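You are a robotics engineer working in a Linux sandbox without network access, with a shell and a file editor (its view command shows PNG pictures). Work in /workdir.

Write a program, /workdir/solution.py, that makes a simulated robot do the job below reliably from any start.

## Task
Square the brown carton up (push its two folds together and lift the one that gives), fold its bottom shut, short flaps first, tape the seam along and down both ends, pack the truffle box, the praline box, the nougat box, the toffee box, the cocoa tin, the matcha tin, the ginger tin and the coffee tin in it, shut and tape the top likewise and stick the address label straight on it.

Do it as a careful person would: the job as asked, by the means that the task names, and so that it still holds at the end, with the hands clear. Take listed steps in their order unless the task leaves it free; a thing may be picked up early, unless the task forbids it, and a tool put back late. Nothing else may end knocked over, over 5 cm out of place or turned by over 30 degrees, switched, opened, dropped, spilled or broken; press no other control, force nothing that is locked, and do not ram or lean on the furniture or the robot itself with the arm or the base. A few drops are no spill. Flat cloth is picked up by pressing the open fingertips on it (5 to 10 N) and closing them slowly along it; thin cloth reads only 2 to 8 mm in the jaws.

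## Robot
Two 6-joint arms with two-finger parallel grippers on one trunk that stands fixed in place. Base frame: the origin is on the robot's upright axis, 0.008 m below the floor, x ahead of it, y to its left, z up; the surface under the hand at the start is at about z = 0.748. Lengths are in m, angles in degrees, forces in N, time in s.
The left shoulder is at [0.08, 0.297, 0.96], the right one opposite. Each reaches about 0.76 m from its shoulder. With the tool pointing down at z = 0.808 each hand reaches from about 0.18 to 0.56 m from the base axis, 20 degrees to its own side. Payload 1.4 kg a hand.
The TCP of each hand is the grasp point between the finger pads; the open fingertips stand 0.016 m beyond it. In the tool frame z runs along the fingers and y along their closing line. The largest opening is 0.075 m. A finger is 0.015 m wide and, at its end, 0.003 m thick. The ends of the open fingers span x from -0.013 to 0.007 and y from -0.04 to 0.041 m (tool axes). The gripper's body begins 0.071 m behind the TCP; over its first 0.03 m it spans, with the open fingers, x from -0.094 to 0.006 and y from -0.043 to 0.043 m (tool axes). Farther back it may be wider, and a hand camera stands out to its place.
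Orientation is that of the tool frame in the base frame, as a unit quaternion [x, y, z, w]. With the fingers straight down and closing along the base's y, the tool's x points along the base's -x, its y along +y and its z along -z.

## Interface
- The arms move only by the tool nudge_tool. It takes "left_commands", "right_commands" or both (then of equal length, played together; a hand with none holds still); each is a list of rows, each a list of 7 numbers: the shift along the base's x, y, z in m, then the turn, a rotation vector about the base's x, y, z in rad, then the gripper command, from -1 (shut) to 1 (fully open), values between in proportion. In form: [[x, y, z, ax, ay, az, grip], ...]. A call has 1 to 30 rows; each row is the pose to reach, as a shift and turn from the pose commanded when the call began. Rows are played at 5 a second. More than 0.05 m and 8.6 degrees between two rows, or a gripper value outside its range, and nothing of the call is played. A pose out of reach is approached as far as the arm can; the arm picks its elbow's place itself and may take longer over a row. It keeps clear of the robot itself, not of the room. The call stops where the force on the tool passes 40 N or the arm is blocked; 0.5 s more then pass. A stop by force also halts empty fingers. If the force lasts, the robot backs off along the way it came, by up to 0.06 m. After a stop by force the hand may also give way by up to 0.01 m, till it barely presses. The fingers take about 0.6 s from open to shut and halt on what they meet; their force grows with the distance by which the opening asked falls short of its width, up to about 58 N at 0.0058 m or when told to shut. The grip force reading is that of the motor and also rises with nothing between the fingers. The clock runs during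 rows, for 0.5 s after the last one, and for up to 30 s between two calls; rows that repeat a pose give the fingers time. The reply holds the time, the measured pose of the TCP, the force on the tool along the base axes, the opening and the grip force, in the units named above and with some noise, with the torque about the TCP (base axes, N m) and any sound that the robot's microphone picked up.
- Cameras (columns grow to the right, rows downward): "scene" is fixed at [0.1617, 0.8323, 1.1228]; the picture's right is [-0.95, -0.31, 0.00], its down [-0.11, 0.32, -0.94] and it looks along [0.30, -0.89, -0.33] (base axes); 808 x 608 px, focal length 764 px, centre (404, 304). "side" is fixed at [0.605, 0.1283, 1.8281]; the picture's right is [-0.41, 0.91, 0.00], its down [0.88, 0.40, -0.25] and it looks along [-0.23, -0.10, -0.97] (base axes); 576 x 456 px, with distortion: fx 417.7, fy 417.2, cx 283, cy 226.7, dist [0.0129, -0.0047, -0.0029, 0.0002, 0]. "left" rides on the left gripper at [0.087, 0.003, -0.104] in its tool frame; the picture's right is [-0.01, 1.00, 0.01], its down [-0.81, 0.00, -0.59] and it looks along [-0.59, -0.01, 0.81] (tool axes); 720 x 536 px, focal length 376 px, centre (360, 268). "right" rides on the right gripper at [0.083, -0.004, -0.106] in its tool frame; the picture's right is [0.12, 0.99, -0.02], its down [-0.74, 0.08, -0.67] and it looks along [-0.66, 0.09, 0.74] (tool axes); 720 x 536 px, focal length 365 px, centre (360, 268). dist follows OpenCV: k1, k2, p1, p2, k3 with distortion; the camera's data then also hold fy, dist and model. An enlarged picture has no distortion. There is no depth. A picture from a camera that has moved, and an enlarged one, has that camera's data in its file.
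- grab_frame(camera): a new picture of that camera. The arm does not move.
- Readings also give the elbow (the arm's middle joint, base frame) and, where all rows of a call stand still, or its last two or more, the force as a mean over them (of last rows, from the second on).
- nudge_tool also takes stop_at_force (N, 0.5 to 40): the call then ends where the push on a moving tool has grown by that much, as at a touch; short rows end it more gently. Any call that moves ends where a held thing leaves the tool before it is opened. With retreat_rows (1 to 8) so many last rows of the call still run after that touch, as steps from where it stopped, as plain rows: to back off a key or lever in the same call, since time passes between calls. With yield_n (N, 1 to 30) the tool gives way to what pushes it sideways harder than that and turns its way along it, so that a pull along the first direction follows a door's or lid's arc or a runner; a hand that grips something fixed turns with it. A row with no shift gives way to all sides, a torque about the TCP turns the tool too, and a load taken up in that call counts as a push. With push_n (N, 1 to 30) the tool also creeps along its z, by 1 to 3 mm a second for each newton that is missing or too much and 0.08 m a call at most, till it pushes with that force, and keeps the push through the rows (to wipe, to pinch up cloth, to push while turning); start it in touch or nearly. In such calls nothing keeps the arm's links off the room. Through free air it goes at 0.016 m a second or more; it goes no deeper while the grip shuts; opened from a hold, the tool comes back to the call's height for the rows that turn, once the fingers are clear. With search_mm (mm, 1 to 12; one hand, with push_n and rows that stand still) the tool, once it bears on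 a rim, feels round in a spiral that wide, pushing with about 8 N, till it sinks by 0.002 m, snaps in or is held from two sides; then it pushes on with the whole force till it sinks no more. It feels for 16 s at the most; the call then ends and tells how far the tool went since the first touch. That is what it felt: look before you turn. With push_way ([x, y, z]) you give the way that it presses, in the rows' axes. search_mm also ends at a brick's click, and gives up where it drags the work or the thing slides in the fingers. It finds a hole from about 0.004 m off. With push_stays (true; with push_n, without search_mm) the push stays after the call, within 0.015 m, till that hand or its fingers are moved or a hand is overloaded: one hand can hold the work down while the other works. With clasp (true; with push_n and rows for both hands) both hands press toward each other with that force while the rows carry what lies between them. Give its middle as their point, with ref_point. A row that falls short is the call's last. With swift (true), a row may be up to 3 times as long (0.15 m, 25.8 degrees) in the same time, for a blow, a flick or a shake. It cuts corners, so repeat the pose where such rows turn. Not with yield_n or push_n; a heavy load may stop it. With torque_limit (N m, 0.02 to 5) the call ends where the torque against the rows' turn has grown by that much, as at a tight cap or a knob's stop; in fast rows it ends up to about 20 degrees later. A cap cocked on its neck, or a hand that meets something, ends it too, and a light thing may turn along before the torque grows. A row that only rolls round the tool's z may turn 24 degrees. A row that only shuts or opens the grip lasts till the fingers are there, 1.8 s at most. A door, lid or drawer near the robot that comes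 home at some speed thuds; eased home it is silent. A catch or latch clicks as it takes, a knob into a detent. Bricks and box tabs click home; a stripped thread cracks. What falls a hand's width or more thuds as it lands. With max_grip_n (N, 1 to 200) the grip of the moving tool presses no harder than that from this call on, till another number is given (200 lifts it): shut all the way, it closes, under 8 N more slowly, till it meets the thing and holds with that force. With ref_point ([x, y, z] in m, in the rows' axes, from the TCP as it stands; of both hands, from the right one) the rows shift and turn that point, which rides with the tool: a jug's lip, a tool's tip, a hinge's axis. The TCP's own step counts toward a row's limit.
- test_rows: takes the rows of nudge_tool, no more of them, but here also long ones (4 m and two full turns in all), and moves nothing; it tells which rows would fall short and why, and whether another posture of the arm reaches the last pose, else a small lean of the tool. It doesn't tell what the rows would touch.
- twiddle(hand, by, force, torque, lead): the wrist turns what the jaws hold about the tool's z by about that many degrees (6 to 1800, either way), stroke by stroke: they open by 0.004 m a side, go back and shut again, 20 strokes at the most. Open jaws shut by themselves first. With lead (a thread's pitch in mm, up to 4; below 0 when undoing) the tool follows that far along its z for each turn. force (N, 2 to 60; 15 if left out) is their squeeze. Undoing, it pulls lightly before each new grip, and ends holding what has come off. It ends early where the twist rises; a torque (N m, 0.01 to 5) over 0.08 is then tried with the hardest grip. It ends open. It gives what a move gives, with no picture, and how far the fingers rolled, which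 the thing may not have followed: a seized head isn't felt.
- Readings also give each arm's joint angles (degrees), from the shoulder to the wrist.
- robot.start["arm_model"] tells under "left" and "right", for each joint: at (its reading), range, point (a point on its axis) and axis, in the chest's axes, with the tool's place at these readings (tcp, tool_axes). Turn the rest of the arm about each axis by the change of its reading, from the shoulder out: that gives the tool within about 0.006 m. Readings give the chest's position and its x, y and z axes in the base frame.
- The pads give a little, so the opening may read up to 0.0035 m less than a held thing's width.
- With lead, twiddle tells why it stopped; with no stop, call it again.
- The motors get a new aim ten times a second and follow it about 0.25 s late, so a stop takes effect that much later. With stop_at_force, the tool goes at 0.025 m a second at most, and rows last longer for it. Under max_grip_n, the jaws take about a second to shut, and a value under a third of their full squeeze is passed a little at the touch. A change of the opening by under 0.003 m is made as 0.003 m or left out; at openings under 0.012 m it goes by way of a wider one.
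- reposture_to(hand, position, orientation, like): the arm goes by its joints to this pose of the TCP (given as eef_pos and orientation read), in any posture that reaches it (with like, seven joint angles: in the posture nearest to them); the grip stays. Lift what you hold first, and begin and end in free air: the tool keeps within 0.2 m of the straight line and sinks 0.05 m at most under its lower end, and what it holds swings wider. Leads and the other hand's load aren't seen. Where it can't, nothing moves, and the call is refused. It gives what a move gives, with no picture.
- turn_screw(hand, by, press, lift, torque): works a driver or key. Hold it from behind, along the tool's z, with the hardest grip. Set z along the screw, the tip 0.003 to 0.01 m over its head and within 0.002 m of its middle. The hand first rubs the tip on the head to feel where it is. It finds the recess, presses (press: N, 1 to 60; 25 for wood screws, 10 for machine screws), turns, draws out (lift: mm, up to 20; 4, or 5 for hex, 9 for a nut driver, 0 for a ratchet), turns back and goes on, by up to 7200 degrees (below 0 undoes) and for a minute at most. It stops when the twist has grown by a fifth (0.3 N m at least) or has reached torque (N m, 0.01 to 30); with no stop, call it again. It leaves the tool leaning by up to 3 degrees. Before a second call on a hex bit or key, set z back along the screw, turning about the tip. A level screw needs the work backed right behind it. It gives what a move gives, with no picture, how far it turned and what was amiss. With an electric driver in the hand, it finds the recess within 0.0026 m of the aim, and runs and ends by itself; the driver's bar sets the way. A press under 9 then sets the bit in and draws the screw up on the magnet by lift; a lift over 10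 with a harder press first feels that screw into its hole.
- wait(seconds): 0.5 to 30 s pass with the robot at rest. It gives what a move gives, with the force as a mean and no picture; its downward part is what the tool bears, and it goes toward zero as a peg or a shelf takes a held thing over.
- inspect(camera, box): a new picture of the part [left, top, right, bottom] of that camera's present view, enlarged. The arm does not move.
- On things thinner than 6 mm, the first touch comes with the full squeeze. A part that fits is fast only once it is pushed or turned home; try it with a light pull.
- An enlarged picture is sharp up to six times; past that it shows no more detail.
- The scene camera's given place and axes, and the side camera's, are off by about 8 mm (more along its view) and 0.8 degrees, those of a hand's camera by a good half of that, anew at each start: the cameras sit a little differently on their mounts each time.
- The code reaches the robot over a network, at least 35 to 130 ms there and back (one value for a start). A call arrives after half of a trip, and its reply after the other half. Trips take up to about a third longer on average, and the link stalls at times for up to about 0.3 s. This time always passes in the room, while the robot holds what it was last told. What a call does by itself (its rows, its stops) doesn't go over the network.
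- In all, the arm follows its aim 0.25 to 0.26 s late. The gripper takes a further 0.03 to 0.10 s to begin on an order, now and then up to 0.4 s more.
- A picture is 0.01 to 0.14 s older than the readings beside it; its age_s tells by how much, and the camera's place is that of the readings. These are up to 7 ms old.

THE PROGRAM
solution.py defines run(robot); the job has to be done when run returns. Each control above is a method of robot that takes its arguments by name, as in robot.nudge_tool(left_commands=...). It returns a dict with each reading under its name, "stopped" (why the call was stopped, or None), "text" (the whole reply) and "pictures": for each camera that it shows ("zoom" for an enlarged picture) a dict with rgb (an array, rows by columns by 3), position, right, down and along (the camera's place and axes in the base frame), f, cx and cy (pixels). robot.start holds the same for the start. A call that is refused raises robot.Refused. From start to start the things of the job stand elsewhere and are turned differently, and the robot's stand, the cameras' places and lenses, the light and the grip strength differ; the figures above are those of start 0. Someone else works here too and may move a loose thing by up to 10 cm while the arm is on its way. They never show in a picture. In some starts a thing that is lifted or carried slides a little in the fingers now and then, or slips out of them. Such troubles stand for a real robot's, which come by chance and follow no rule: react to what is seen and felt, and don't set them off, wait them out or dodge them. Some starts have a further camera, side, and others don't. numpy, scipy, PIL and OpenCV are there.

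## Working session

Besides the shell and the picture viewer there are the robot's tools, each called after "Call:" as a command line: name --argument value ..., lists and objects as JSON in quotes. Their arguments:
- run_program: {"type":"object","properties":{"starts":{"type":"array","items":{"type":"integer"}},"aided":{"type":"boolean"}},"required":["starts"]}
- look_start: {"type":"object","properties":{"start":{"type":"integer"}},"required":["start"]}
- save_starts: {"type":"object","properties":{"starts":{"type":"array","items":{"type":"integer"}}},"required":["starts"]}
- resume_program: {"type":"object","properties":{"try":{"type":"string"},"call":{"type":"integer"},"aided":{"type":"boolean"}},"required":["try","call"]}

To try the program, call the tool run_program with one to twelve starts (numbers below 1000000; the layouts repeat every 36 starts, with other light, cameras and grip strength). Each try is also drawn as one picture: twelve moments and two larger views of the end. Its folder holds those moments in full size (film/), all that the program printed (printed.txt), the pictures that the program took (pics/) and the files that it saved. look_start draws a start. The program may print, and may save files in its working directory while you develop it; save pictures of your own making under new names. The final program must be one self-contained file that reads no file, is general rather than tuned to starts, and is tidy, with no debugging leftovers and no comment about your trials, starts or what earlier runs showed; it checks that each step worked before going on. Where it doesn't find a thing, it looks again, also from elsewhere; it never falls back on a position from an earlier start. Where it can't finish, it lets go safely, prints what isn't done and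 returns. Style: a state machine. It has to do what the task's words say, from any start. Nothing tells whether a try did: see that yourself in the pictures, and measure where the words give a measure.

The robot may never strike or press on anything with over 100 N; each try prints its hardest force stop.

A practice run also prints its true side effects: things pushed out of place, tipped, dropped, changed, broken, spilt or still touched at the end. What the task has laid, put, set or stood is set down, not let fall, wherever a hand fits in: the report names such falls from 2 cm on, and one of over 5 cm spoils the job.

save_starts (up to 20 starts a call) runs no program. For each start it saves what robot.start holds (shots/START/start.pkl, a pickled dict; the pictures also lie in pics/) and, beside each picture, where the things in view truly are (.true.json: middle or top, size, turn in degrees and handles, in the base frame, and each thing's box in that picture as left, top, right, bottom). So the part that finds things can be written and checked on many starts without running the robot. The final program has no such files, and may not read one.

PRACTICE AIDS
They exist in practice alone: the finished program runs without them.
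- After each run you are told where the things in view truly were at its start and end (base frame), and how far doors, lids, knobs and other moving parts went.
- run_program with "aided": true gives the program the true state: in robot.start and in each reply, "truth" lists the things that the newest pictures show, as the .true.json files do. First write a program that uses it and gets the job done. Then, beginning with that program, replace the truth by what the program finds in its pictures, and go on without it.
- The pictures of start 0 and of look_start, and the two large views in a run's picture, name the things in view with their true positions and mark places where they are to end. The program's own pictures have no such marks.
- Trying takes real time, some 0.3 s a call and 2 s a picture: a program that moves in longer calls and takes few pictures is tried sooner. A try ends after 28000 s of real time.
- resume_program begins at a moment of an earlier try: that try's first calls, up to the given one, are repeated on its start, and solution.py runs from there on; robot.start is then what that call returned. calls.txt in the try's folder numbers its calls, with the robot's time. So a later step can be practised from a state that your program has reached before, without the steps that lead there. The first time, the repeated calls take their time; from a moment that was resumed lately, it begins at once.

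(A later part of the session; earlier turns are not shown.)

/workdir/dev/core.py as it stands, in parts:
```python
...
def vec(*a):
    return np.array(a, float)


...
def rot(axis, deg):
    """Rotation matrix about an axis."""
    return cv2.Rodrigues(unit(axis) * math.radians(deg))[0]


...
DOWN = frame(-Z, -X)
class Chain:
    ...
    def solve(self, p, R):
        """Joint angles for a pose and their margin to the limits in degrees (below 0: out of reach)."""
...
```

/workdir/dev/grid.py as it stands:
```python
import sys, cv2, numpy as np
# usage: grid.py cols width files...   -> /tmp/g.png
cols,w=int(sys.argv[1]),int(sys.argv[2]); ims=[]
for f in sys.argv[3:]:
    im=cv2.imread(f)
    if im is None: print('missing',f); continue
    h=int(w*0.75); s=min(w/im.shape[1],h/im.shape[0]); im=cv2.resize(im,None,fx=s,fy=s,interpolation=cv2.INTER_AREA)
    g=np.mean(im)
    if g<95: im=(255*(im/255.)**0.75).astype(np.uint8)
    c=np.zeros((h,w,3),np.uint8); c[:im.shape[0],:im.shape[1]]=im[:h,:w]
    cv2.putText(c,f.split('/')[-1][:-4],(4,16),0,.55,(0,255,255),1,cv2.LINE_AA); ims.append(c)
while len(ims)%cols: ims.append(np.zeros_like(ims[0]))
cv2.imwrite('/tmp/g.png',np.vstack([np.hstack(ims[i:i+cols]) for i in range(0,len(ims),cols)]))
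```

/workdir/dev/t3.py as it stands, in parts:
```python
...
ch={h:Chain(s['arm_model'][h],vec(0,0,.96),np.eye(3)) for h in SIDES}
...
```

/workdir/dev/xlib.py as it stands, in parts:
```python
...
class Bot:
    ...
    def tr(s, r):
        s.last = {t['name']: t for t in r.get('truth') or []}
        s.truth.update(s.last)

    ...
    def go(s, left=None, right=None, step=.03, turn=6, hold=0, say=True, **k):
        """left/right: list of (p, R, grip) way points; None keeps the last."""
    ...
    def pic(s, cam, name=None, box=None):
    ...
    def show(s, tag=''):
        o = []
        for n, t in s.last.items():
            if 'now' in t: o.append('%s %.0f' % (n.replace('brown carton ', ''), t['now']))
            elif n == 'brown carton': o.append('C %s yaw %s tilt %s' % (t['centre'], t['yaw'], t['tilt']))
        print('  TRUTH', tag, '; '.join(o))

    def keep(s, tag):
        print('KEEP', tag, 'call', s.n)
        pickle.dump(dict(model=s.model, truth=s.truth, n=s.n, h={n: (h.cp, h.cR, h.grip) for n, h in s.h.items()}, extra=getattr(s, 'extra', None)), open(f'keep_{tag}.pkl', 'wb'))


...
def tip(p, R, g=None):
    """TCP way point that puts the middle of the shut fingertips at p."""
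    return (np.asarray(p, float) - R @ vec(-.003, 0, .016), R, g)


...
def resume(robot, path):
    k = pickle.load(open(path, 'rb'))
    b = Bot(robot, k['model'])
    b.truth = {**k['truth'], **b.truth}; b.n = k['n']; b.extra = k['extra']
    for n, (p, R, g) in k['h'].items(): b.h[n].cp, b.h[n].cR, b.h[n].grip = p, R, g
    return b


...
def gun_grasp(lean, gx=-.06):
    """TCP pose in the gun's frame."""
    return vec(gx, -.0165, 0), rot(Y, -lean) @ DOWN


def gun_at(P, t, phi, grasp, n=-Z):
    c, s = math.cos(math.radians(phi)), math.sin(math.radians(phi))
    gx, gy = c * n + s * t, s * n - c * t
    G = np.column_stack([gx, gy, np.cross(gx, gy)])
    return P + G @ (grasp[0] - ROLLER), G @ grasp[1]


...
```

```bash
cd /workdir; cat dev/xlib.py; cat dev/mk.sh dev/v.sh; cat dev/e6.py dev/e7.py
```

```text
import pickle, os, time
from PIL import Image
np.set_printoptions(precision=4, suppress=True, linewidth=170)


class Hand:
    def __init__(s, name, r, model):
        s.name = name
        s.chain = Chain(model[name], vec(0, 0, .96), np.eye(3))
        s.read(r)
        s.cp, s.cR, s.grip = s.p.copy(), s.R.copy(), (1.0 if s.w > .07 else -1.0)

    def read(s, r):
        n = s.name
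        s.p = np.array(r[n + '_eef_pos']); s.R = Rot.from_quat(r[n + '_orientation']).as_matrix()
        s.q = np.radians(r[n + '_joint angles'])[Chain.USED]
        s.f = np.array(r.get(n + '_mean force', r[n + '_ft_force'])); s.w = r[n + '_gripper_width']
        s.gf = r[n + '_gripper_force']; s.tq = np.array(r[n + '_torque'])


class Bot:
    def __init__(s, robot, model=None):
        s.r = robot
        s.model = robot.start.get('arm_model') or model
        s.L = Hand('left', robot.start, s.model); s.Rh = Hand('right', robot.start, s.model)
        s.h = dict(left=s.L, right=s.Rh); s.n = 0; s.log = []; s.t = robot.start['time']
        s.truth = {}; s.tr(robot.start)

    def tr(s, r):
        s.last = {t['name']: t for t in r.get('truth') or []}
        s.truth.update(s.last)

    def call(s, name, **k):
        s.n += 1
        r = getattr(s.r, name)(**k)
        if 'left_eef_pos' in r:
            for h in s.h.values(): h.read(r)
            s.t = r['time']
        s.tr(r)
        return r

    def go(s, left=None, right=None, step=.03, turn=6, hold=0, say=True, **k):
        """left/right: list of (p, R, grip) way points; None keeps the last."""
        ways = {n: w for n, w in (('left', left), ('right', right)) if w}
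        cur = {n: (s.h[n].cp, s.h[n].cR, s.h[n].grip) for n in ways}
        rows = {n: [] for n in ways}
        for i in range(max(len(w) for w in ways.values())):
            nxt = {}
            m = 1
            for n, w in ways.items():
                t = list(w[min(i, len(w) - 1)]) + [None, None]
                nxt[n] = tuple(c if a is None else a for a, c in zip(t[:3], cur[n]))
                m = max(m, math.ceil(np.linalg.norm(nxt[n][0] - cur[n][0]) / step - 1e-6), math.ceil(np.degrees(np.linalg.norm(rotvec(nxt[n][1] @ cur[n][1].T))) / turn - 1e-6))
            for n in ways:
                w = rotvec(nxt[n][1] @ cur[n][1].T)
                for j in range(1, m + 1):
                    rows[n].append((cur[n][0] + (nxt[n][0] - cur[n][0]) * j / m, expm(w * j / m) @ cur[n][1], nxt[n][2]))
            cur = nxt
        for n in ways: rows[n] += [rows[n][-1]] * hold
        N = len(rows[n])
        for n in ways:
            q = s.h[n].q
            for j, (p, R, g) in enumerate(rows[n]):
                q, e = s.h[n].chain.solve(p, R)
                if e < -.5: raise RuntimeError(f'{n} row {j}/{N} out of reach {p} {e:.1f} q {np.round(np.degrees(q))}')
        for a in range(0, N, 24):
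            kw = {}
            for n in ways:
                h = s.h[n]
                kw[n + '_commands'] = [[*map(float, p - h.cp), *map(float, rotvec(R @ h.cR.T)), float(g)] for p, R, g in rows[n][a:a + 24]]
            r = s.call('nudge_tool', **kw, **k)
            extra = [l for l in r['text'].split('\n') if not (l.startswith(('left_', 'right_', 'chest', 'time')) or 'joints allow' in l)]
            for n in ways:
                h = s.h[n]
                h.cp, h.cR, h.grip = rows[n][a:a + 24][-1]
                if r['stopped'] or 'push_n' in k or n + ' hand out of reach' in r['text']: h.cp, h.cR = h.p.copy(), h.R.copy()
            if extra or r['stopped']: print('  !!', s.n, r['stopped'], extra)
            if r['stopped']: break
        if say:
            for n in ways:
                h = s.h[n]; p, R, g = rows[n][-1]
                print(f'#{s.n} {n[0]}', h.p, 'e', np.round((h.p - p) * 1e3).astype(int), 'F', np.round(h.f, 1), 'w%.1f' % (h.w * 1e3))
        return r

    def pic(s, cam, name=None, box=None):
        r = s.call('inspect', camera=cam, box=[int(b) for b in box]) if box is not None else s.call('grab_frame', camera=cam)
        c = dict(r['pictures']['zoom' if box is not None else cam])
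        rec = {k: v for k, v in c.items() if k != 'rgb'}
        rec.update(cam=cam, n=s.n, name=name, truth=dict(s.last), **{n: dict(p=h.p, R=h.R, q=h.q, cp=h.cp, cR=h.cR, w=h.w, f=h.f) for n, h in s.h.items()})
        s.log.append(rec); pickle.dump(s.log, open('log.pkl', 'wb'))
        if name: Image.fromarray(c['rgb']).save(name + '.png')
        return c

    def zoom(s, cam, base, P, rad, name):
        """Enlarge round the point P; base is a picture of that camera at this pose."""
        Q = np.array([base[k] for k in ('right', 'down', 'along')]) @ (P - base['position'])
        u = Q[:2] / Q[2] * base['f'] + [base['cx'], base['cy']]; r = rad / Q[2] * base['f']
        H, W = base['rgb'].shape[:2]
        return s.pic(cam, name, [max(0, u[0] - r * 1.3), max(0, u[1] - r), min(W, u[0] + r * 1.3), min(H, u[1] + r)])

    def show(s, tag=''):
        o = []
        for n, t in s.last.items():
            if 'now' in t: o.append('%s %.0f' % (n.replace('brown carton ', ''), t['now']))
            elif n == 'brown carton': o.append('C %s yaw %s tilt %s' % (t['centre'], t['yaw'], t['tilt']))
        print('  TRUTH', tag, '; '.join(o))

    def keep(s, tag):
        print('KEEP', tag, 'call', s.n)
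        pickle.dump(dict(model=s.model, truth=s.truth, n=s.n, h={n: (h.cp, h.cR, h.grip) for n, h in s.h.items()}, extra=getattr(s, 'extra', None)), open(f'keep_{tag}.pkl', 'wb'))


def down(yaw=0, lean=0, az=0):
    """Fingers down, turned by yaw, leaning outward by lean toward the bearing az."""
    return rot(rot(Z, az) @ Y, -lean) @ rot(Z, yaw) @ DOWN


def tip(p, R, g=None):
    """TCP way point that puts the middle of the shut fingertips at p."""
    return (np.asarray(p, float) - R @ vec(-.003, 0, .016), R, g)


KP = vec(80, 80, 80, 10, 10, 10)


def loaded(h, p, R, F, at=vec(-.003, 0, .016), g=None):
    """Command that holds the TCP at (p, R) while it pushes with F at the tool point `at`."""
    q, e = h.chain.solve(p, R)
    J = h.chain.jac(q)
    F = np.asarray(F, float)
    pc, Rc = h.chain.fk(q + J.T @ np.r_[F, np.cross(R @ at, F)] / KP)
    return (pc, Rc, g)


def resume(robot, path):
    k = pickle.load(open(path, 'rb'))
    b = Bot(robot, k['model'])
    b.truth = {**k['truth'], **b.truth}; b.n = k['n']; b.extra = k['extra']
    for n, (p, R, g) in k['h'].items(): b.h[n].cp, b.h[n].cR, b.h[n].grip = p, R, g
    return b


def stiff(h):
    qc, e = h.chain.ik(h.cp, h.cR, h.q); q, _ = h.chain.ik(h.p, h.R, h.q)
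    tau = -h.chain.jac(q)[2].T @ np.r_[h.f, h.tq]
    print('   dq', np.round(np.degrees(qc - q), 2), 'tau', np.round(tau, 2), 'K', np.round(tau / (qc - q + 1e-9)))


ROLLER = vec(.1422, -.052, 0)


def gun_grasp(lean, gx=-.06):
    """TCP pose in the gun's frame."""
    return vec(gx, -.0165, 0), rot(Y, -lean) @ DOWN


def gun_at(P, t, phi, grasp, n=-Z):
    c, s = math.cos(math.radians(phi)), math.sin(math.radians(phi))
    gx, gy = c * n + s * t, s * n - c * t
    G = np.column_stack([gx, gy, np.cross(gx, gy)])
    return P + G @ (grasp[0] - ROLLER), G @ grasp[1]


def jway(h, *poses, g=None):
    """Way points that interpolate the joints."""
    q0 = h.chain.solve(h.cp, h.cR)[0]; out = []
    for ps in poses:
        q1, m = h.chain.solve(ps[0], ps[1])
        if m < 0: raise RuntimeError(f'jway {ps[0]} q {np.round(np.degrees(q1))} {m}')
        n = int(np.degrees(np.abs(q1 - q0).max()) / 4) + 1
        out += [(*h.chain.fk(q0 + (q1 - q0) * i / n), ps[2] if len(ps) > 2 else g) for i in range(1, n + 1)]
        q0 = q1
    return out


def gun_cmd(h, P, t, phi, gr, F=vec(0, 0, 0), n=-Z, fix=np.eye(3)):
    """Command that holds the roller at P, pushing with F there, and bears the gun's weight."""
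    p, R = gun_at(P, t, phi, (gr[0], fix @ gr[1]), n)
    G = R @ (fix @ gr[1]).T
    com = P + G @ (vec(.015, 0, 0) - ROLLER); W = vec(0, 0, 4.4)
    q, e = h.chain.solve(p, R)
    if e < 0: raise RuntimeError(f'gun pose {np.round(np.degrees(q))} {e}')
    return h.chain.fk(q + h.chain.jac(q).T @ np.r_[F + W, np.cross(P - p, F) + np.cross(com - p, W)] / KP)
#!/bin/bash
cd /workdir/dev; cat core.py xlib.py "$@" > ../solution.py; python3 -m py_compile ../solution.py && rm -rf ../__pycache__
#!/bin/bash
cd /workdir/runs; cd $(ls -d * | tail -1); c=$1; w=$2; shift; shift; python3 ../../dev/grid.py $c $w $(for f in "$@"; do echo $f.png; done) 2>/dev/null

def run(robot):
    b=resume(robot,'/workdir/runs/005_start0/keep_push.pkl')
    x=.387
    RL=rot(X,-24)@DOWN; RR=rot(X,24)@DOWN
    zl,zr=.7622,.7632
    hl,hr=.0015,.0085
    pl=vec(x,.170,zl+hl); pr=vec(x,-.245,zr+hr)
    b.go(left=[(pl,RL)],right=[(pr,RR)],hold=1,say=False)
    cl,cr=pl.copy(),pr.copy()
    for i in range(3):
        cl[2]+=pl[2]-b.L.p[2]; cr[2]+=pr[2]-b.Rh.p[2]
        b.go(left=[(cl,RL)],right=[(cr,RR)],hold=1,say=False)
    print('heights',hl,hr,b.L.p[2]-zl,b.Rh.p[2]-zr)
    cl[1]=.162; cr[1]=-.238
    b.go(left=[(cl,RL)],right=[(cr,RR)],hold=1,step=.003,say=False)
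    b.go(left=[loaded(b.L,cl,RL,(0,-6,0))],right=[loaded(b.Rh,cr,RR,(0,6,0))],hold=1,step=.005,turn=2)
    b.keep('touch')
    cr[2]+=.025
    for F in (6,9,12,15,18,21,24,27):
        b.go(left=[loaded(b.L,cl,RL,(0,-F,0))],right=[loaded(b.Rh,cr,RR,(0,F,0))],hold=3,step=.005,turn=2)
        b.pic('scene',f'b{F}'); b.show(F)
        if b.truth['brown carton left wall']['now']>25: break
    b.pic('side','c'); b.show()

def run(robot):
    b=resume(robot,'/workdir/runs/009_start0/keep_touch.pkl')
    x=.387; zt=.748
    RL=rot(X,-24)@DOWN; RR=rot(X,24)@DOWN
    cl=b.L.p+vec(0,-.001,0); cr=b.Rh.p.copy()
    def arc(a): return cr+vec(0,.16*(math.cos(.035)-math.cos(math.radians(a))),.16*(math.sin(math.radians(a))-.035))
    b.go(left=[loaded(b.L,cl,RL,(0,-16,0))],right=[loaded(b.Rh,cr,RR,(0,16,0))],step=.01,turn=3,say=False)
    for a,F in ((15,16),(30,6),(45,4),(60,3),(75,2),(90,1.5)):
        R2=rot(X,-24-10*min(1,max(0,a-30)/45))@DOWN
        c2=tip(cl+RL@vec(-.003,0,.016),R2)[0]
        b.go(left=[loaded(b.L,c2,R2,(0,-F,0))],right=[loaded(b.Rh,arc(a)-vec(0,0,.01*max(0,a-45)/45),RR,(0,F,0))],hold=1,step=.008,turn=2,say=a>50)
        b.pic('scene',f'b{a}'); b.show(a)
    b.keep('sq')
    p=b.Rh.p.copy()
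    for over in (0,.03,.06):
        b.go(right=[(p+vec(0,over+.005,-.01),RR)],step=.008,hold=2)
        b.pic('scene',f'o{over}'); b.show('over')
        b.go(right=[(p+vec(0,-.10,-.01),RR)],step=.008,hold=5,say=False)
        b.pic('scene',f'r{over}'); b.show('released')
```

View /workdir/start0/pics/000_scene.png

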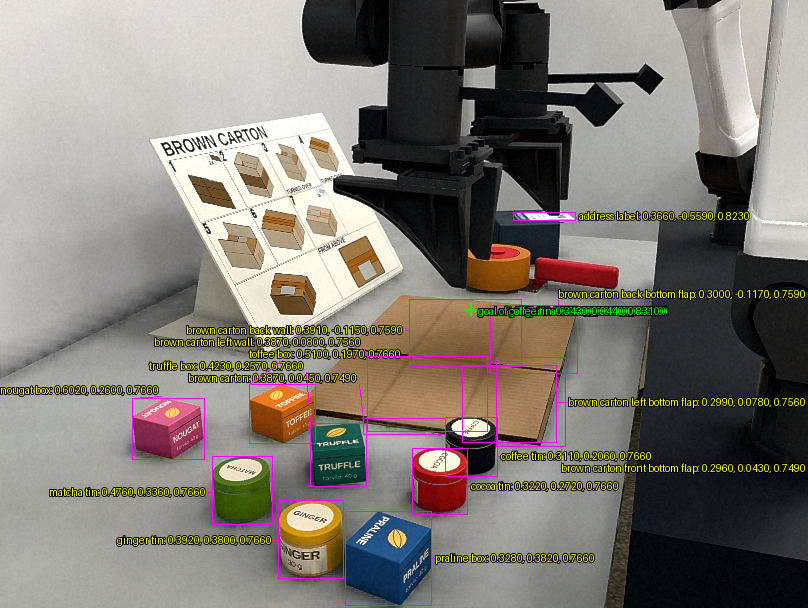

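View /workdir/start0/pics/000_side.png

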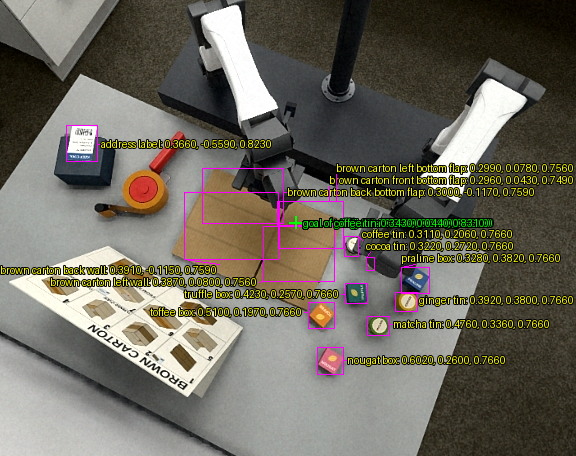

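```bash
cd /workdir; ls shots/0 shots/0/pics runs/010_start0 runs/002_start1; python3 -c "
import json
for t in json.load(open('shots/0/pics/000_side.true.json')) if isinstance(json.load(open('shots/0/pics/000_side.true.json')),list) else [json.load(open('shots/0/pics/000_side.true.json'))]:
    print(str(t)[:3000])
"
```

```text
runs/002_start1:
calls.txt
card.png
film
film.png
gun.png
pics
printed.txt
solution.py

runs/010_start0:
b15.png
b30.png
b45.png
b60.png
b75.png
b90.png
calls.txt
film
film.png
keep_sq.pkl
log.pkl
o0.03.png
o0.06.png
o0.png
pics
printed.txt
r0.03.png
r0.06.png
r0.png
solution.py

shots/0:
pics
start.pkl

shots/0/pics:
000_left.json
000_left.png
000_left.true.json
000_right.json
000_right.png
000_right.true.json
000_scene.json
000_scene.png
000_scene.true.json
000_side.json
000_side.png
000_side.true.json
{'time_s': 0.0, 'things': [{'name': 'brown carton', 'centre': [0.387, 0.045, 0.749], 'size': [0.23, 0.101, 0.004], 'yaw': -89.0, 'tilt': 0, 'foot_top_z': [0.748, 0.751]}, {'name': 'truffle box', 'centre': [0.423, 0.257, 0.766], 'size': [0.046, 0.046, 0.036], 'yaw': -152.0, 'tilt': 0, 'foot_top_z': [0.748, 0.784], 'box': [345, 283, 367, 303]}, {'name': 'brown carton inside', 'top': [0.343, 0.044, 0.831], 'size': [0.218, 0.148], 'yaw': -89.0}, {'name': 'praline box', 'centre': [0.328, 0.382, 0.766], 'size': [0.046, 0.046, 0.036], 'yaw': 79.0, 'tilt': 0, 'foot_top_z': [0.748, 0.784], 'box': [401, 267, 429, 293]}, {'name': 'nougat box', 'centre': [0.602, 0.26, 0.766], 'size': [0.046, 0.046, 0.036], 'yaw': 83.0, 'tilt': 0, 'foot_top_z': [0.748, 0.784], 'box': [317, 347, 343, 374]}, {'name': 'toffee box', 'centre': [0.51, 0.197, 0.766], 'size': [0.046, 0.046, 0.036], 'yaw': -107.0, 'tilt': 0, 'foot_top_z': [0.748, 0.784], 'box': [308, 302, 334, 328]},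 {'name': 'cocoa tin', 'centre': [0.322, 0.272, 0.766], 'size': [0.047, 0.047, 0.037], 'yaw': 84.0, 'tilt': 0, 'foot_top_z': [0.748, 0.785], 'box': [366, 257, 374, 270]}, {'name': 'matcha tin', 'centre': [0.476, 0.336, 0.766], 'size': [0.047, 0.047, 0.037], 'yaw': -6.0, 'tilt': 0, 'foot_top_z': [0.748, 0.785], 'box': [367, 316, 389, 335]}, {'name': 'ginger tin', 'centre': [0.392, 0.38, 0.766], 'size': [0.047, 0.047, 0.037], 'yaw': 173.0, 'tilt': 0, 'foot_top_z': [0.748, 0.785], 'box': [395, 292, 417, 311]}, {'name': 'coffee tin', 'centre': [0.311, 0.206, 0.766], 'size': [0.047, 0.047, 0.037], 'yaw': 79.0, 'tilt': 0, 'foot_top_z': [0.748, 0.785], 'box': [344, 236, 358, 256]}, {'name': 'address label', 'centre': [0.366, -0.559, 0.823], 'size': [0.065, 0.1, 0.0], 'yaw': -68.0, 'tilt': 0, 'foot_top_z': [0.822, 0.824], 'box': [66, 125, 97, 161]}, {'name': 'brown carton back bottom flap', 'centre': [0.3, -0.117, 0.759], 'handles': [[0.269, -0.155, 0.759]], 'moves': 'turns', 'axis': [0.02, -1.0, 0.0], 'pivot': [0.341, -0.116, 0.759], 'now': 0.0, 'shut_open': [90.0, 0.0], 'box': [202, 168, 283, 223]}, {'name': 'brown carton front bottom flap', 'centre': [0.296, 0.043, 0.749], 'handles': [[0.263, 0.079, 0.749]], 'moves': 'turns', 'axis': [-0.02, 1.0, 0.0], 'pivot': [0.337, 0.044, 0.749], 'now': 0.0, 'shut_open': [90.0, 0.0], 'box': [277, 201, 343, 225]}, {'name': 'brown carton left bottom flap', 'centre': [0.299, 0.078, 0.756], 'handles': [[0.268, 0.051, 0.757]], 'moves': 'turns', 'axis': [0.02, -1.0, 0.03], 'pivot': [0.34, 0.079, 0.756], 'now': 0.0, 'shut_open': [90.0, 0.0], 'box': [279, 201, 343, 248]}, {'name': 'brown carton back wall', 'centre': [0.391, -0.115, 0.759], 'moves': 'turns', 'axis': [-1.0, -0.02, 0.0], 'pivot': [0.394, -0.23, 0.757], 'now': 178.0, 'shut_open': [90.0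, 0.0], 'box': [184, 192, 278, 259]}, {'name': 'brown carton left wall', 'centre': [0.387, 0.08, 0.756], 'moves': 'turns', 'axis': [-1.0, -0.02, 0.0], 'pivot': [0.389, 0.0, 0.757], 'now': 2.0, 'shut_open': [90.0, 0.0], 'box': [263, 226, 3
```

```bash
cd /workdir; cat dev/e11.py; cat dev/grid.py; cat dev/t3.py; cat dev/e9.py
```

```text
def run(robot):
    b=resume(robot,'/workdir/runs/014_start6/keep_over.pkl'); zt=.731
    sc=b.pic('scene'); gr=gun_grasp(20,-.065); h=b.Rh
    t=-X
    P=vec(.45,-.10,zt+.012+.0115)
    def st(tag):
        b.zoom('scene',sc,P+t*.04,.07,tag); g=b.last.get('red tape gun'); print(tag,g and (g['centre'],g['yaw'],g['tilt']))
    b.go(right=jway(h,gun_cmd(h,P+Z*.03,t,0,gr)),hold=2); st('a')
    b.go(right=[gun_cmd(h,P,t,0,gr,-Z*4),gun_cmd(h,P,t,0,gr,-Z*15)],hold=4,step=.005); st('b')
    b.go(right=[gun_cmd(h,P+t*.05,t,0,gr,-Z*15+t*2)],hold=2,step=.005); st('c')
    b.go(right=[gun_cmd(h,P+t*.09,t,0,gr,-Z*4)],hold=2,step=.005)
    P=vec(.33,-.10,P[2])
    for phi in (15,25,35,42):
        try: b.go(right=[gun_cmd(h,P,t,phi,gr,-Z*8)],hold=3,step=.005,turn=2); st(f'p{phi}')
        except RuntimeError as e: print(e)
import sys, cv2, numpy as np
# usage: grid.py cols width files...   -> /tmp/g.png
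cols,w=int(sys.argv[1]),int(sys.argv[2]); ims=[]
for f in sys.argv[3:]:
    im=cv2.imread(f)
    if im is None: print('missing',f); continue
    h=int(w*0.75); s=min(w/im.shape[1],h/im.shape[0]); im=cv2.resize(im,None,fx=s,fy=s,interpolation=cv2.INTER_AREA)
    g=np.mean(im)
    if g<95: im=(255*(im/255.)**0.75).astype(np.uint8)
    c=np.zeros((h,w,3),np.uint8); c[:im.shape[0],:im.shape[1]]=im[:h,:w]
    cv2.putText(c,f.split('/')[-1][:-4],(4,16),0,.55,(0,255,255),1,cv2.LINE_AA); ims.append(c)
while len(ims)%cols: ims.append(np.zeros_like(ims[0]))
cv2.imwrite('/tmp/g.png',np.vstack([np.hstack(ims[i:i+cols]) for i in range(0,len(ims),cols)]))
from core import *
import pickle,time
exec(open('xlib.py').read())
s=pickle.load(open('../shots/0/start.pkl','rb'))
ch={h:Chain(s['arm_model'][h],vec(0,0,.96),np.eye(3)) for h in SIDES}
if __name__=='__main__':
  rng=np.random.default_rng(0)
  for h,c in ch.items():
    E=[]
    for i in range(300):
        q=np.radians([rng.uniform(-60,60),rng.uniform(0,60),rng.uniform(30,120),rng.uniform(-40,60),rng.uniform(10,170),rng.uniform(-110,110)])
        p,R=c.fk(q); q2,m=c.solve(p,R); E.append(np.degrees(np.abs(q2-q)).max())
    print(h,np.percentile(E,[50,90,100]))
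  gr=gun_grasp(20,-.065)
  for az in (0,20,40):
    for phi in (-60,-40,-20,0,20,40,60):
        q,m=ch['right'].solve(*gun_at(vec(.52,-.1,.755),-rot(Z,az)@X,phi,gr)); print(az,phi,np.round(np.degrees(q)),round(m))

def run(robot):
    b=Bot(robot); zt=.731
    sc=robot.start['pictures']['scene']; sd=robot.start['pictures']['side']
    b.go(right=[(vec(.35,-.33,.93),down(0,5),1)],say=False)
    b.pic('right')
    g=b.truth['red tape gun']; print(g)
    h=b.Rh
    def ok(p,R):
        r=b.call('test_rows',right_commands=[[*map(float,vec(.45,-.3,p[2])-h.cp),*map(float,rotvec(R@h.cR.T)),1],[*map(float,p-h.cp),*map(float,rotvec(R@h.cR.T)),1]])
        return 'fall short' not in r['text'], r['text']
    for z,l in ((.76,0),(.76,15),(.76,30),(.76,45),(.82,0),(.88,0),(.88,30)):
        o,t=ok(vec(.1,-.3,z),down(0,l)); print(z,l,t[30:130])
    G=rot(Z,g['yaw']); c=np.array(g['centre']); gr=gun_grasp(20,-.065)
    p,R=c+G@gr[0]-Z*.002,G@gr[1]
    b.go(right=[(p-R[:,2]*.08,R)],left=[tip((.475,.11,.85),down(0),-1)],say=False)
    b.go(right=[(p,R)],left=[tip((.475,.11,.725),down(0))],hold=2,step=.015)
    b.go(right=[(p,R,-1)],hold=4)
    b.pic('right','g1')
    b.go(right=[(p+Z*.12,R)],hold=4,step=.015)
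    b.pic('right','g2'); b.pic('scene','g3'); print(b.last.get('red tape gun'))
    b.keep('held')
    t=-rot(Z,20)@X
    P=vec(.56,-.10,zt+.012+.0115)
    b.go(right=[gun_at(P+Z*.10,t,-70,gr),gun_at(P+Z*.05,t,-20,gr)],hold=2,step=.02,turn=4)
    b.pic('scene','g4'); b.pic('right','g5'); print(b.last.get('red tape gun'), np.degrees(b.Rh.q))
    b.keep('over')
    for dz in (.01,-.005,-.02):
        b.go(right=[gun_at(P+Z*dz,t,-20,gr)],hold=3,step=.005)
    b.zoom('scene',sc,P+t*.05,.09,'z0')
    b.keep('touch')
    for s in (.04,.10):
        b.go(right=[gun_at(P-Z*.02+t*s,t,-20,gr)],hold=3,step=.005)
        b.zoom('scene',sc,P+t*.05,.09,f'z{s}')
    b.keep('rolled')
```

View /workdir/runs/002_start1/card.png

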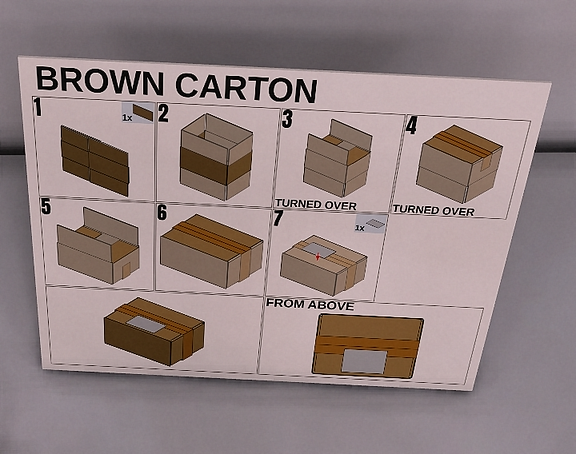

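View /workdir/runs/002_start1/gun.png

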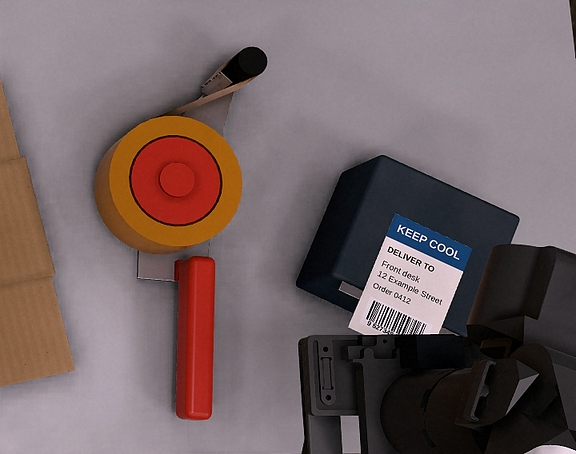

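```bash
cd /workdir; cat runs/010_start0/printed.txt; python3 dev/grid.py 3 420 runs/010_start0/{b15,b45,b90,o0,r0,r0.06}.png
```

```text
  TRUTH 15 C [0.391, 0.042, 0.749] yaw -90.0 tilt 0; left wall 15; right wall 15; left bottom flap 0; right bottom flap -0; back wall 165
  TRUTH 30 C [0.392, 0.042, 0.75] yaw -90.0 tilt 0; left wall 29; right wall 29; left bottom flap 0; back wall 151; left top flap 0
  TRUTH 45 C [0.391, 0.042, 0.749] yaw -90.0 tilt 0; left wall 45; right wall 45; left bottom flap 0; left top flap 0; back wall 135
#30 l [0.3866 0.1653 0.7618] e [ 0 13 -5] F [-1.9  2.9  0.3] w0.0
#30 r [ 0.3854 -0.1592  0.9039] e [ -1 -14  -3] F [-3.1 -4.   0.1] w0.0
  TRUTH 60 C [0.391, 0.042, 0.75] yaw -90.0 tilt 0; left wall 59; right wall 59; left bottom flap 0; left top flap 0; back wall 121
#32 l [0.3873 0.167  0.7614] e [ 1 10 -4] F [-1.2  0.9 -0.3] w0.0
#32 r [ 0.3854 -0.12    0.9212] e [-1 -9  3] F [-2.7 -3.6 -0.1] w0.0
  TRUTH 75 C [0.392, 0.043, 0.75] yaw -90.0 tilt 0; left wall 75; right wall 75; left bottom flap 0; left top flap 0; back wall 105
#34 l [0.3873 0.1672 0.7615] e [ 1  9 -3] F [-0.9  1.6 -0.2] w0.0
#34 r [ 0.3852 -0.0761  0.9284] e [-1 -5  9] F [-2.3 -1.9  3.2] w0.0
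  TRUTH 90 C [0.392, 0.043, 0.751] yaw -90.0 tilt 1; left wall 90; right wall 90; left bottom flap 0; left top flap 0; back wall 90
KEEP sq call 35
#36 r [ 0.385  -0.0719  0.9289] e [ 0 -1 10] F [ 0.2 -1.8  4.2] w0.0
  TRUTH over C [0.392, 0.043, 0.751] yaw -90.0 tilt 1; left wall 92; right wall 92; left bottom flap 0; left top flap 0; back wall 88
  TRUTH released C [0.391, 0.04, 0.75] yaw -90.0 tilt 0; left wall 34; back wall 146; left bottom flap 0; left top flap 0; right wall 34
#40 r [ 0.3843 -0.0431  0.9191] e [-1 -2  1] F [-3.2 -2.  -0.7] w0.0
  TRUTH over C [0.391, 0.04, 0.75] yaw -90.0 tilt 0; left wall 34; back wall 146; left bottom flap 0; back bottom flap 0; left top flap 0
  TRUTH released C [0.391, 0.04, 0.751] yaw -90.0 tilt 1; left wall 34; back wall 146; left bottom flap 0; right wall 34; left top flap 0
#44 r [ 0.3868 -0.0123  0.9203] e [ 2 -1  2] F [-4.3 -2.9 -1.3] w0.0
  TRUTH over C [0.391, 0.04, 0.751] yaw -90.0 tilt 1; left wall 34; back wall 146; left bottom flap 0; left top flap 0; back bottom flap 0
  TRUTH released C [0.391, 0.04, 0.751] yaw -90.0 tilt 1; left wall 34; back wall 146; left bottom flap 0; left top flap 0; right wall 34
```

View /tmp/g.png

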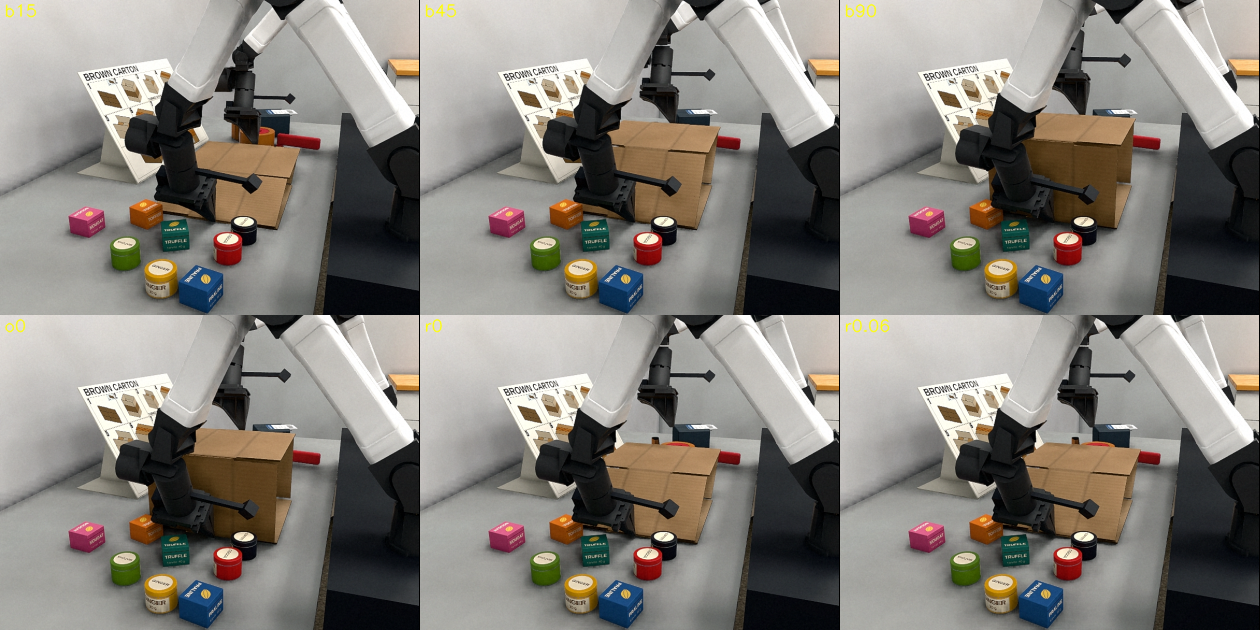

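```bash
cd /workdir/dev; python3 -c "
import json,glob
T={}
for f in glob.glob('../shots/6/pics/*.true.json'):
    for t in json.load(open(f))['things']: T[t['name']]=t
for n,t in T.items():
    if 'carton' in n or 'gun' in n: print({k:v for k,v in t.items() if k not in('box','moves','shut_open')})
"; cat e10.py; cat ../runs/015_start6/printed.txt; python3 -c "
from t3 import *
print(np.degrees(ch['right'].lim), np.degrees(ch['right'].level), ch['right'].upper, ch['right'].fore, ch['right'].neck, ch['right'].wrist, ch['right'].shoulder, ch['right'].base)
"
```

```text
{'name': 'brown carton', 'centre': [0.475, 0.042, 0.732], 'size': [0.23, 0.101, 0.004], 'yaw': -93.0, 'tilt': 0, 'foot_top_z': [0.731, 0.734]}
{'name': 'brown carton inside', 'top': [0.43, 0.044, 0.814], 'size': [0.218, 0.148], 'yaw': -93.0}
{'name': 'brown carton back bottom flap', 'centre': [0.375, -0.113, 0.742], 'handles': [[0.341, -0.149, 0.742]], 'axis': [-0.05, -1.0, 0.0], 'pivot': [0.416, -0.115, 0.742], 'now': 0.0}
{'name': 'brown carton front bottom flap', 'centre': [0.383, 0.046, 0.732], 'handles': [[0.353, 0.085, 0.732]], 'axis': [0.05, 1.0, 0.0], 'pivot': [0.424, 0.044, 0.732], 'now': 0.0}
{'name': 'brown carton right bottom flap', 'centre': [0.377, -0.148, 0.735], 'handles': [[0.347, -0.121, 0.734]], 'axis': [0.05, 1.0, -0.03], 'pivot': [0.418, -0.151, 0.735], 'now': -0.0}
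{'name': 'brown carton left bottom flap', 'centre': [0.389, 0.081, 0.739], 'handles': [[0.356, 0.057, 0.74]], 'axis': [-0.05, -1.0, 0.03], 'pivot': [0.43, 0.079, 0.739], 'now': 0.0}
{'name': 'brown carton back wall', 'centre': [0.467, -0.118, 0.742], 'axis': [-1.0, 0.05, 0.0], 'pivot': [0.461, -0.233, 0.74], 'now': 178.0}

def run(robot):
    b=resume(robot,'/workdir/runs/013_start6/keep_held.pkl'); zt=.731
    sc=b.pic('scene'); gr=gun_grasp(20,-.065); h=b.Rh
    t=-X
    P=vec(.53,-.10,zt+.012+.0115)
    b.go(right=jway(h,gun_at(P+Z*.07,t,-20,gr)),hold=2)
    b.pic('scene','g4'); print(b.last.get('red tape gun'), np.degrees(b.Rh.q))
    b.keep('over')
    for dz in (.02,0,-.02):
        b.go(right=[gun_at(P+Z*dz,t,-20,gr)],hold=3,step=.005)
    b.zoom('scene',sc,P+t*.05,.09,'z0')
    b.keep('touch')
    for s in (.04,.10):
        b.go(right=[gun_at(P-Z*.02+t*s,t,-20,gr)],hold=3,step=.005)
        b.zoom('scene',sc,P+t*.05,.09,f'z{s}')
    b.keep('rolled')
    b.go(right=[gun_at(P+Z*.04+t*s,t,-20,gr)],hold=3,step=.005)
    b.zoom('scene',sc,P+t*.05,.09,f'up')
    b.pic('right','g5')
#22 r [ 0.4852 -0.1006  0.9937] e [  0  -1 -25] F [-4.   1.3 -4.4] w21.8
a ([0.505, -0.108, 0.92], -129.0, 86)
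#25 r [ 0.4867 -0.1005  0.9621] e [ 2  5 56] F [ 0.2  0.  10.7] w21.8
b ([0.505, -0.108, 0.894], -136.0, 86)
#27 r [ 0.4272 -0.1003  0.9522] e [ 2  4 45] F [ 3.5 -1.  10. ] w21.8
c ([0.435, -0.107, 0.882], -165.0, 86)
#29 r [ 0.3951 -0.1003  0.9635] e [-2 -1 -2] F [ 2.7 -1.9  0. ] w21.8
#30 r [ 0.4149 -0.1004  0.9321] e [-6  1  0] F [-2.9  0.6  1.7] w21.8
p15 ([0.414, -0.109, 0.86], -162.0, 84)
#32 r [ 0.4459 -0.0992  0.9172] e [-7  2  3] F [-5.1  1.4  2.6] w21.8
p25 ([0.433, -0.108, 0.847], -166.0, 83)
#34 r [ 0.4754 -0.0995  0.9008] e [-5  1 10] F [-5.3  1.   3.8] w21.8
p35 ([0.453, -0.107, 0.834], -170.0, 85)
#36 r [ 0.5007 -0.0982  0.8964] e [ 3  2 24] F [-4.4  1.2  5.9] w21.8
p42 ([0.476, -0.101, 0.832], -175.0, 88)
[[-148.  173.]
 [ -88.  118.]
 [   2.  175.]
 [ -88.   88.]
 [   2.  178.]
 [-118.  118.]] [ 0.  0. 90.  0. 90.  0.] 0.26402948698961626 0.25221595905096894 0.07408985319756417 [-0.044  -0.0001 -0.1662] [ 0.08 -0.3   0.96] [ 0.06   -0.3     0.9191]
```

```bash
cd /workdir/dev; ./v.sh 3 420 a b c p15 p35 p42
```

```text
(no output)
```

View /tmp/g.png

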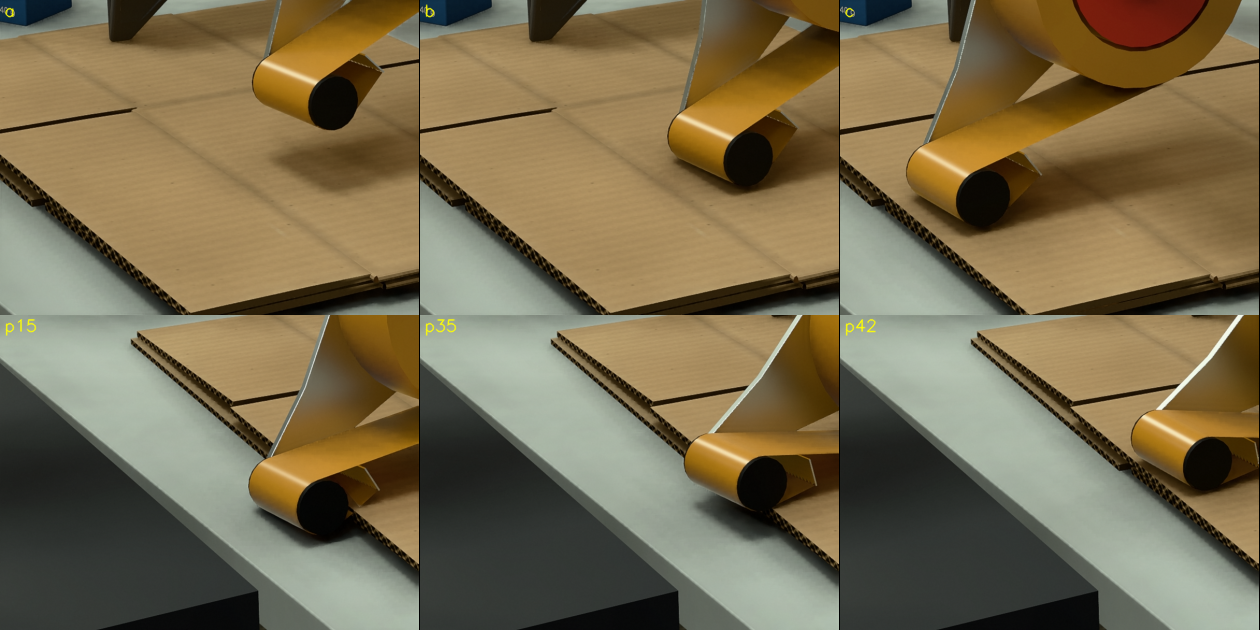

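```bash
cd /workdir/dev; cat > /tmp/q.py <<'E'
from t3 import *
gr=gun_grasp(20,-.065)
for x in (.55,.50,.45,.40):
  print(x,[ (phi,round(ch['right'].solve(*gun_at(vec(x,.08,.755),-X,phi,gr))[1])) for phi in (-60,-40,-20,0,20,30,40,50,60)])
for x in (.55,.50,.45,.40):
  print(x,[ (phi,round(ch['right'].solve(*gun_at(vec(x,.08,.755),-rot(Z,15)@X,phi,gr))[1])) for phi in (-60,-40,-20,0,20,30,40,50,60)])
E
PYTHONPATH=. python3 /tmp/q.py
```

```text
Traceback (most recent call last):
  File "/tmp/q.py", line 1, in <module>
    from t3 import *
  File "/workdir/dev/t3.py", line 1, in <module>
    from core import *
  File "/workdir/dev/core.py", line 3, in <module>
    import cv2
ModuleNotFoundError: No module named 'cv2'
```

```bash
cd /workdir/dev; echo $PYTHONPATH; cat > q <<'E'
#!/bin/bash
cd /workdir/dev; python3 -
E
chmod +x q; ./q < /tmp/q.py
```

```text
0.55 [(-60, 7), (-40, -4), (-20, -14), (0, -21), (20, -62), (30, -100), (40, -136), (50, -170), (60, -203)]
0.5 [(-60, 6), (-40, -6), (-20, -16), (0, -24), (20, -30), (30, -49), (40, -83), (50, -116), (60, -147)]
0.45 [(-60, 4), (-40, -8), (-20, -19), (0, -27), (20, -34), (30, -37), (40, -40), (50, -61), (60, -89)]
0.4 [(-60, -4), (-40, -10), (-20, -21), (0, -30), (20, -38), (30, -42), (40, -45), (50, -49), (60, -52)]
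0.55 [(-60, 18), (-40, 13), (-20, 10), (0, -60), (20, -157), (30, -201), (40, -242), (50, -279), (60, -310)]
0.5 [(-60, 16), (-40, 10), (-20, 6), (0, -8), (20, -104), (30, -149), (40, -191), (50, -228), (60, -261)]
0.45 [(-60, 13), (-40, 6), (-20, 1), (0, -1), (20, -52), (30, -96), (40, -138), (50, -176), (60, -211)]
0.4 [(-60, 3), (-40, 2), (-20, -3), (0, -6), (20, -6), (30, -43), (40, -84), (50, -123), (60, -159)]
```

```bash
cd /workdir/dev; cat > /tmp/q.py <<'E'
from t3 import *
import itertools
def grasp(lean,rev,gx=-.065):
    R=rot(Y,-lean)@DOWN
    if rev: R=R@rot(Z,180)
    return vec(gx,-.0165,0),R
zt=.74
def path(c,t,H):
    top=zt+H+.0115; L=.115+.0035+.0115
    # (roller, allowed phi_top list)
    return [(c-t*L+Z*(top-.06),range(0,41,10)),(c-t*L+Z*top,range(0,41,10)),(c-t*.06+Z*top,range(-60,31,10)),(c+Z*top,range(-60,31,10)),(c+t*.06+Z*top,range(-60,31,10)),(c+t*L+Z*top,range(-90,-44,10)),(c+t*L+Z*(top-.06),range(-75,-54,10)),(c+t*L+Z*(top-.06),[-40])]
def score(c,t,gr,H):
    m=99
    for P,phis in path(c,t,H):
        m=min(m,max(ch['right'].solve(*gun_at(P,t,phi,gr))[1] for phi in phis))
        if m<-25: break
    return m
for H in (.101,.181):
 for lean,rev in ((0,0),(20,0),(35,0),(50,0),(-20,1),(0,1),(20,1)):
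  gr=grasp(lean,rev); res=[]
  for x in (.35,.4,.45,.5,.55):
    for y in (-.15,-.1,-.05,0,.05,.1):
      for az in range(0,360,15):
        res.append((round(score(vec(x,y,0),rot(Z,az)@X,gr,H)),x,y,az))
  res.sort(reverse=True); print(H,lean,rev,sum(r[0]>3 for r in res),res[:7])
E
time ./q < /tmp/q.py
```

```text
0.101 0 0 0 [(-22, 0.55, 0.1, 135), (-22, 0.55, 0.1, 120), (-22, 0.55, 0.05, 135), (-22, 0.55, 0.05, 120), (-22, 0.55, 0.05, 105), (-22, 0.55, 0, 135), (-22, 0.55, 0, 120)]
0.101 20 0 0 [(-2, 0.35, -0.15, 180), (-11, 0.35, -0.05, 195), (-12, 0.5, -0.1, 165), (-14, 0.4, 0, 180), (-14, 0.35, 0.05, 195), (-15, 0.45, -0.1, 165), (-16, 0.4, -0.15, 180)]
0.101 35 0 0 [(-11, 0.45, -0.15, 165), (-12, 0.4, -0.05, 180), (-16, 0.4, 0, 180), (-17, 0.35, -0.1, 180), (-18, 0.45, -0.1, 165), (-20, 0.4, 0.05, 180), (-20, 0.35, -0.15, 180)]
0.101 50 0 0 [(-23, 0.35, -0.15, 120), (-24, 0.35, -0.15, 105), (-25, 0.5, 0.05, 150), (-25, 0.45, 0.05, 15), (-25, 0.4, 0.05, 165), (-25, 0.35, 0.05, 150), (-26, 0.55, -0.15, 135)]
0.101 -20 1 10 [(15, 0.55, 0.1, 135), (11, 0.5, 0.1, 135), (10, 0.55, 0.1, 120), (8, 0.55, 0.05, 135), (8, 0.55, 0.05, 120), (8, 0.55, 0, 120), (6, 0.45, 0.1, 135)]
0.101 0 1 105 [(41, 0.55, 0.1, 135), (40, 0.55, 0, 120), (39, 0.5, 0.1, 135), (38, 0.55, 0.05, 120), (37, 0.45, 0.1, 135), (36, 0.5, 0.05, 120), (34, 0.55, -0.05, 105)]
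0.101 20 1 99 [(44, 0.45, 0.05, 150), (43, 0.45, 0.1, 150), (43, 0.35, 0.1, 165), (42, 0.45, 0, 150), (41, 0.5, -0.1, 135), (40, 0.5, -0.05, 135), (38, 0.55, -0.15, 120)]
0.181 0 0 0 [(-22, 0.55, 0.1, 135), (-22, 0.55, 0.1, 120), (-22, 0.55, 0.05, 135), (-22, 0.55, 0.05, 120), (-22, 0.55, 0.05, 105), (-22, 0.55, 0, 135), (-22, 0.55, 0, 120)]
0.181 20 0 0 [(-14, 0.4, 0, 180), (-14, 0.4, -0.15, 165), (-15, 0.45, -0.1, 165), (-15, 0.45, -0.15, 165), (-16, 0.4, -0.05, 180), (-16, 0.35, -0.05, 180), (-18, 0.45, -0.05, 165)]
0.181 35 0 0 [(-17, 0.35, -0.1, 180), (-23, 0.35, -0.05, 180), (-24, 0.35, 0, 180), (-25, 0.5, 0.05, 90), (-25, 0.5, -0.1, 15), (-25, 0.4, -0.1, 180), (-25, 0.35, 0.05, 180)]
0.181 50 0 0 [(-23, 0.35, -0.15, 120), (-25, 0.5, 0.1, 30), (-25, 0.5, -0.15, 0), (-25, 0.45, -0.05, 135), (-25, 0.35, 0.05, 150), (-26, 0.55, -0.05, 15), (-26, 0.5, -0.05, 0)]
0.181 -20 1 99 [(28, 0.55, 0.1, 135), (24, 0.5, 0.1, 135), (21, 0.55, 0.1, 120), (21, 0.55, 0.05, 135), (19, 0.55, 0.05, 120), (19, 0.55, 0, 120), (19, 0.55, -0.05, 120)]
0.181 0 1 132 [(51, 0.5, 0.1, 135), (49, 0.55, 0, 120), (49, 0.45, 0.1, 135), (46, 0.55, 0.05, 135), (45, 0.55, -0.05, 120), (44, 0.55, -0.15, 105), (44, 0.5, 0.05, 135)]
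0.181 20 1 73 [(37, 0.4, 0.05, 150), (36, 0.55, -0.1, 120), (36, 0.55, -0.15, 120), (36, 0.4, 0.1, 150), (36, 0.4, 0, 150), (35, 0.45, -0.15, 135), (35, 0.4, -0.05, 150)]
real	0m5.687s
user	0m5.866s
sys	0m0.024s
```

```bash
cd /workdir/dev
cat > e12.py <<'E'

def run(robot):
    b=resume(robot,'/workdir/runs/010_start0/keep_sq.pkl')
    x=.387; zt=.748; k=vec(-.003,0,.016)
    tl=b.L.p+b.L.R@k; tr=b.Rh.p+b.Rh.R@k; print(tl,tr)
    RR=rot(X,24)@DOWN; RL=rot(X,-58)@DOWN
    zl=tl[2]-.0015
    b.go(left=[tip(vec(x,tl[1],zl+.05),rot(X,-40)@DOWN)],right=[tip(vec(x,tr[1]+.004,zl+.15),RR)],step=.008,turn=3)
    b.go(left=[tip(vec(x,tl[1],zl+.05),RL)],step=.008,turn=3,hold=1)
    b.pic('scene','a'); b.show()
    def at(a):
        d=math.radians(a-90); s=.14
        return tip(vec(x,tl[1]-.05*math.tan(d)-.23-.007/math.cos(d)+s*math.sin(d),zl+s*math.cos(d)),RR)
    b.go(right=[at(90)],step=.008,hold=1); b.pic('scene','b'); b.show()
    b.keep('pre')
    for top in (110,120,130):
        b.go(right=[at(a) for a in range(90,top+1,5)],step=.008,hold=2,say=False); b.pic('scene',f'o{top}'); b.show(top)
        b.go(right=[at(a) for a in range(top,55,-5)],step=.008,hold=3,say=False); b.pic('scene',f'r{top}'); b.show('rel')
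        b.go(right=[at(a) for a in range(60,90,5)],step=.008,say=False)
E
./mk.sh e12.py
```

```text
(no output)
```

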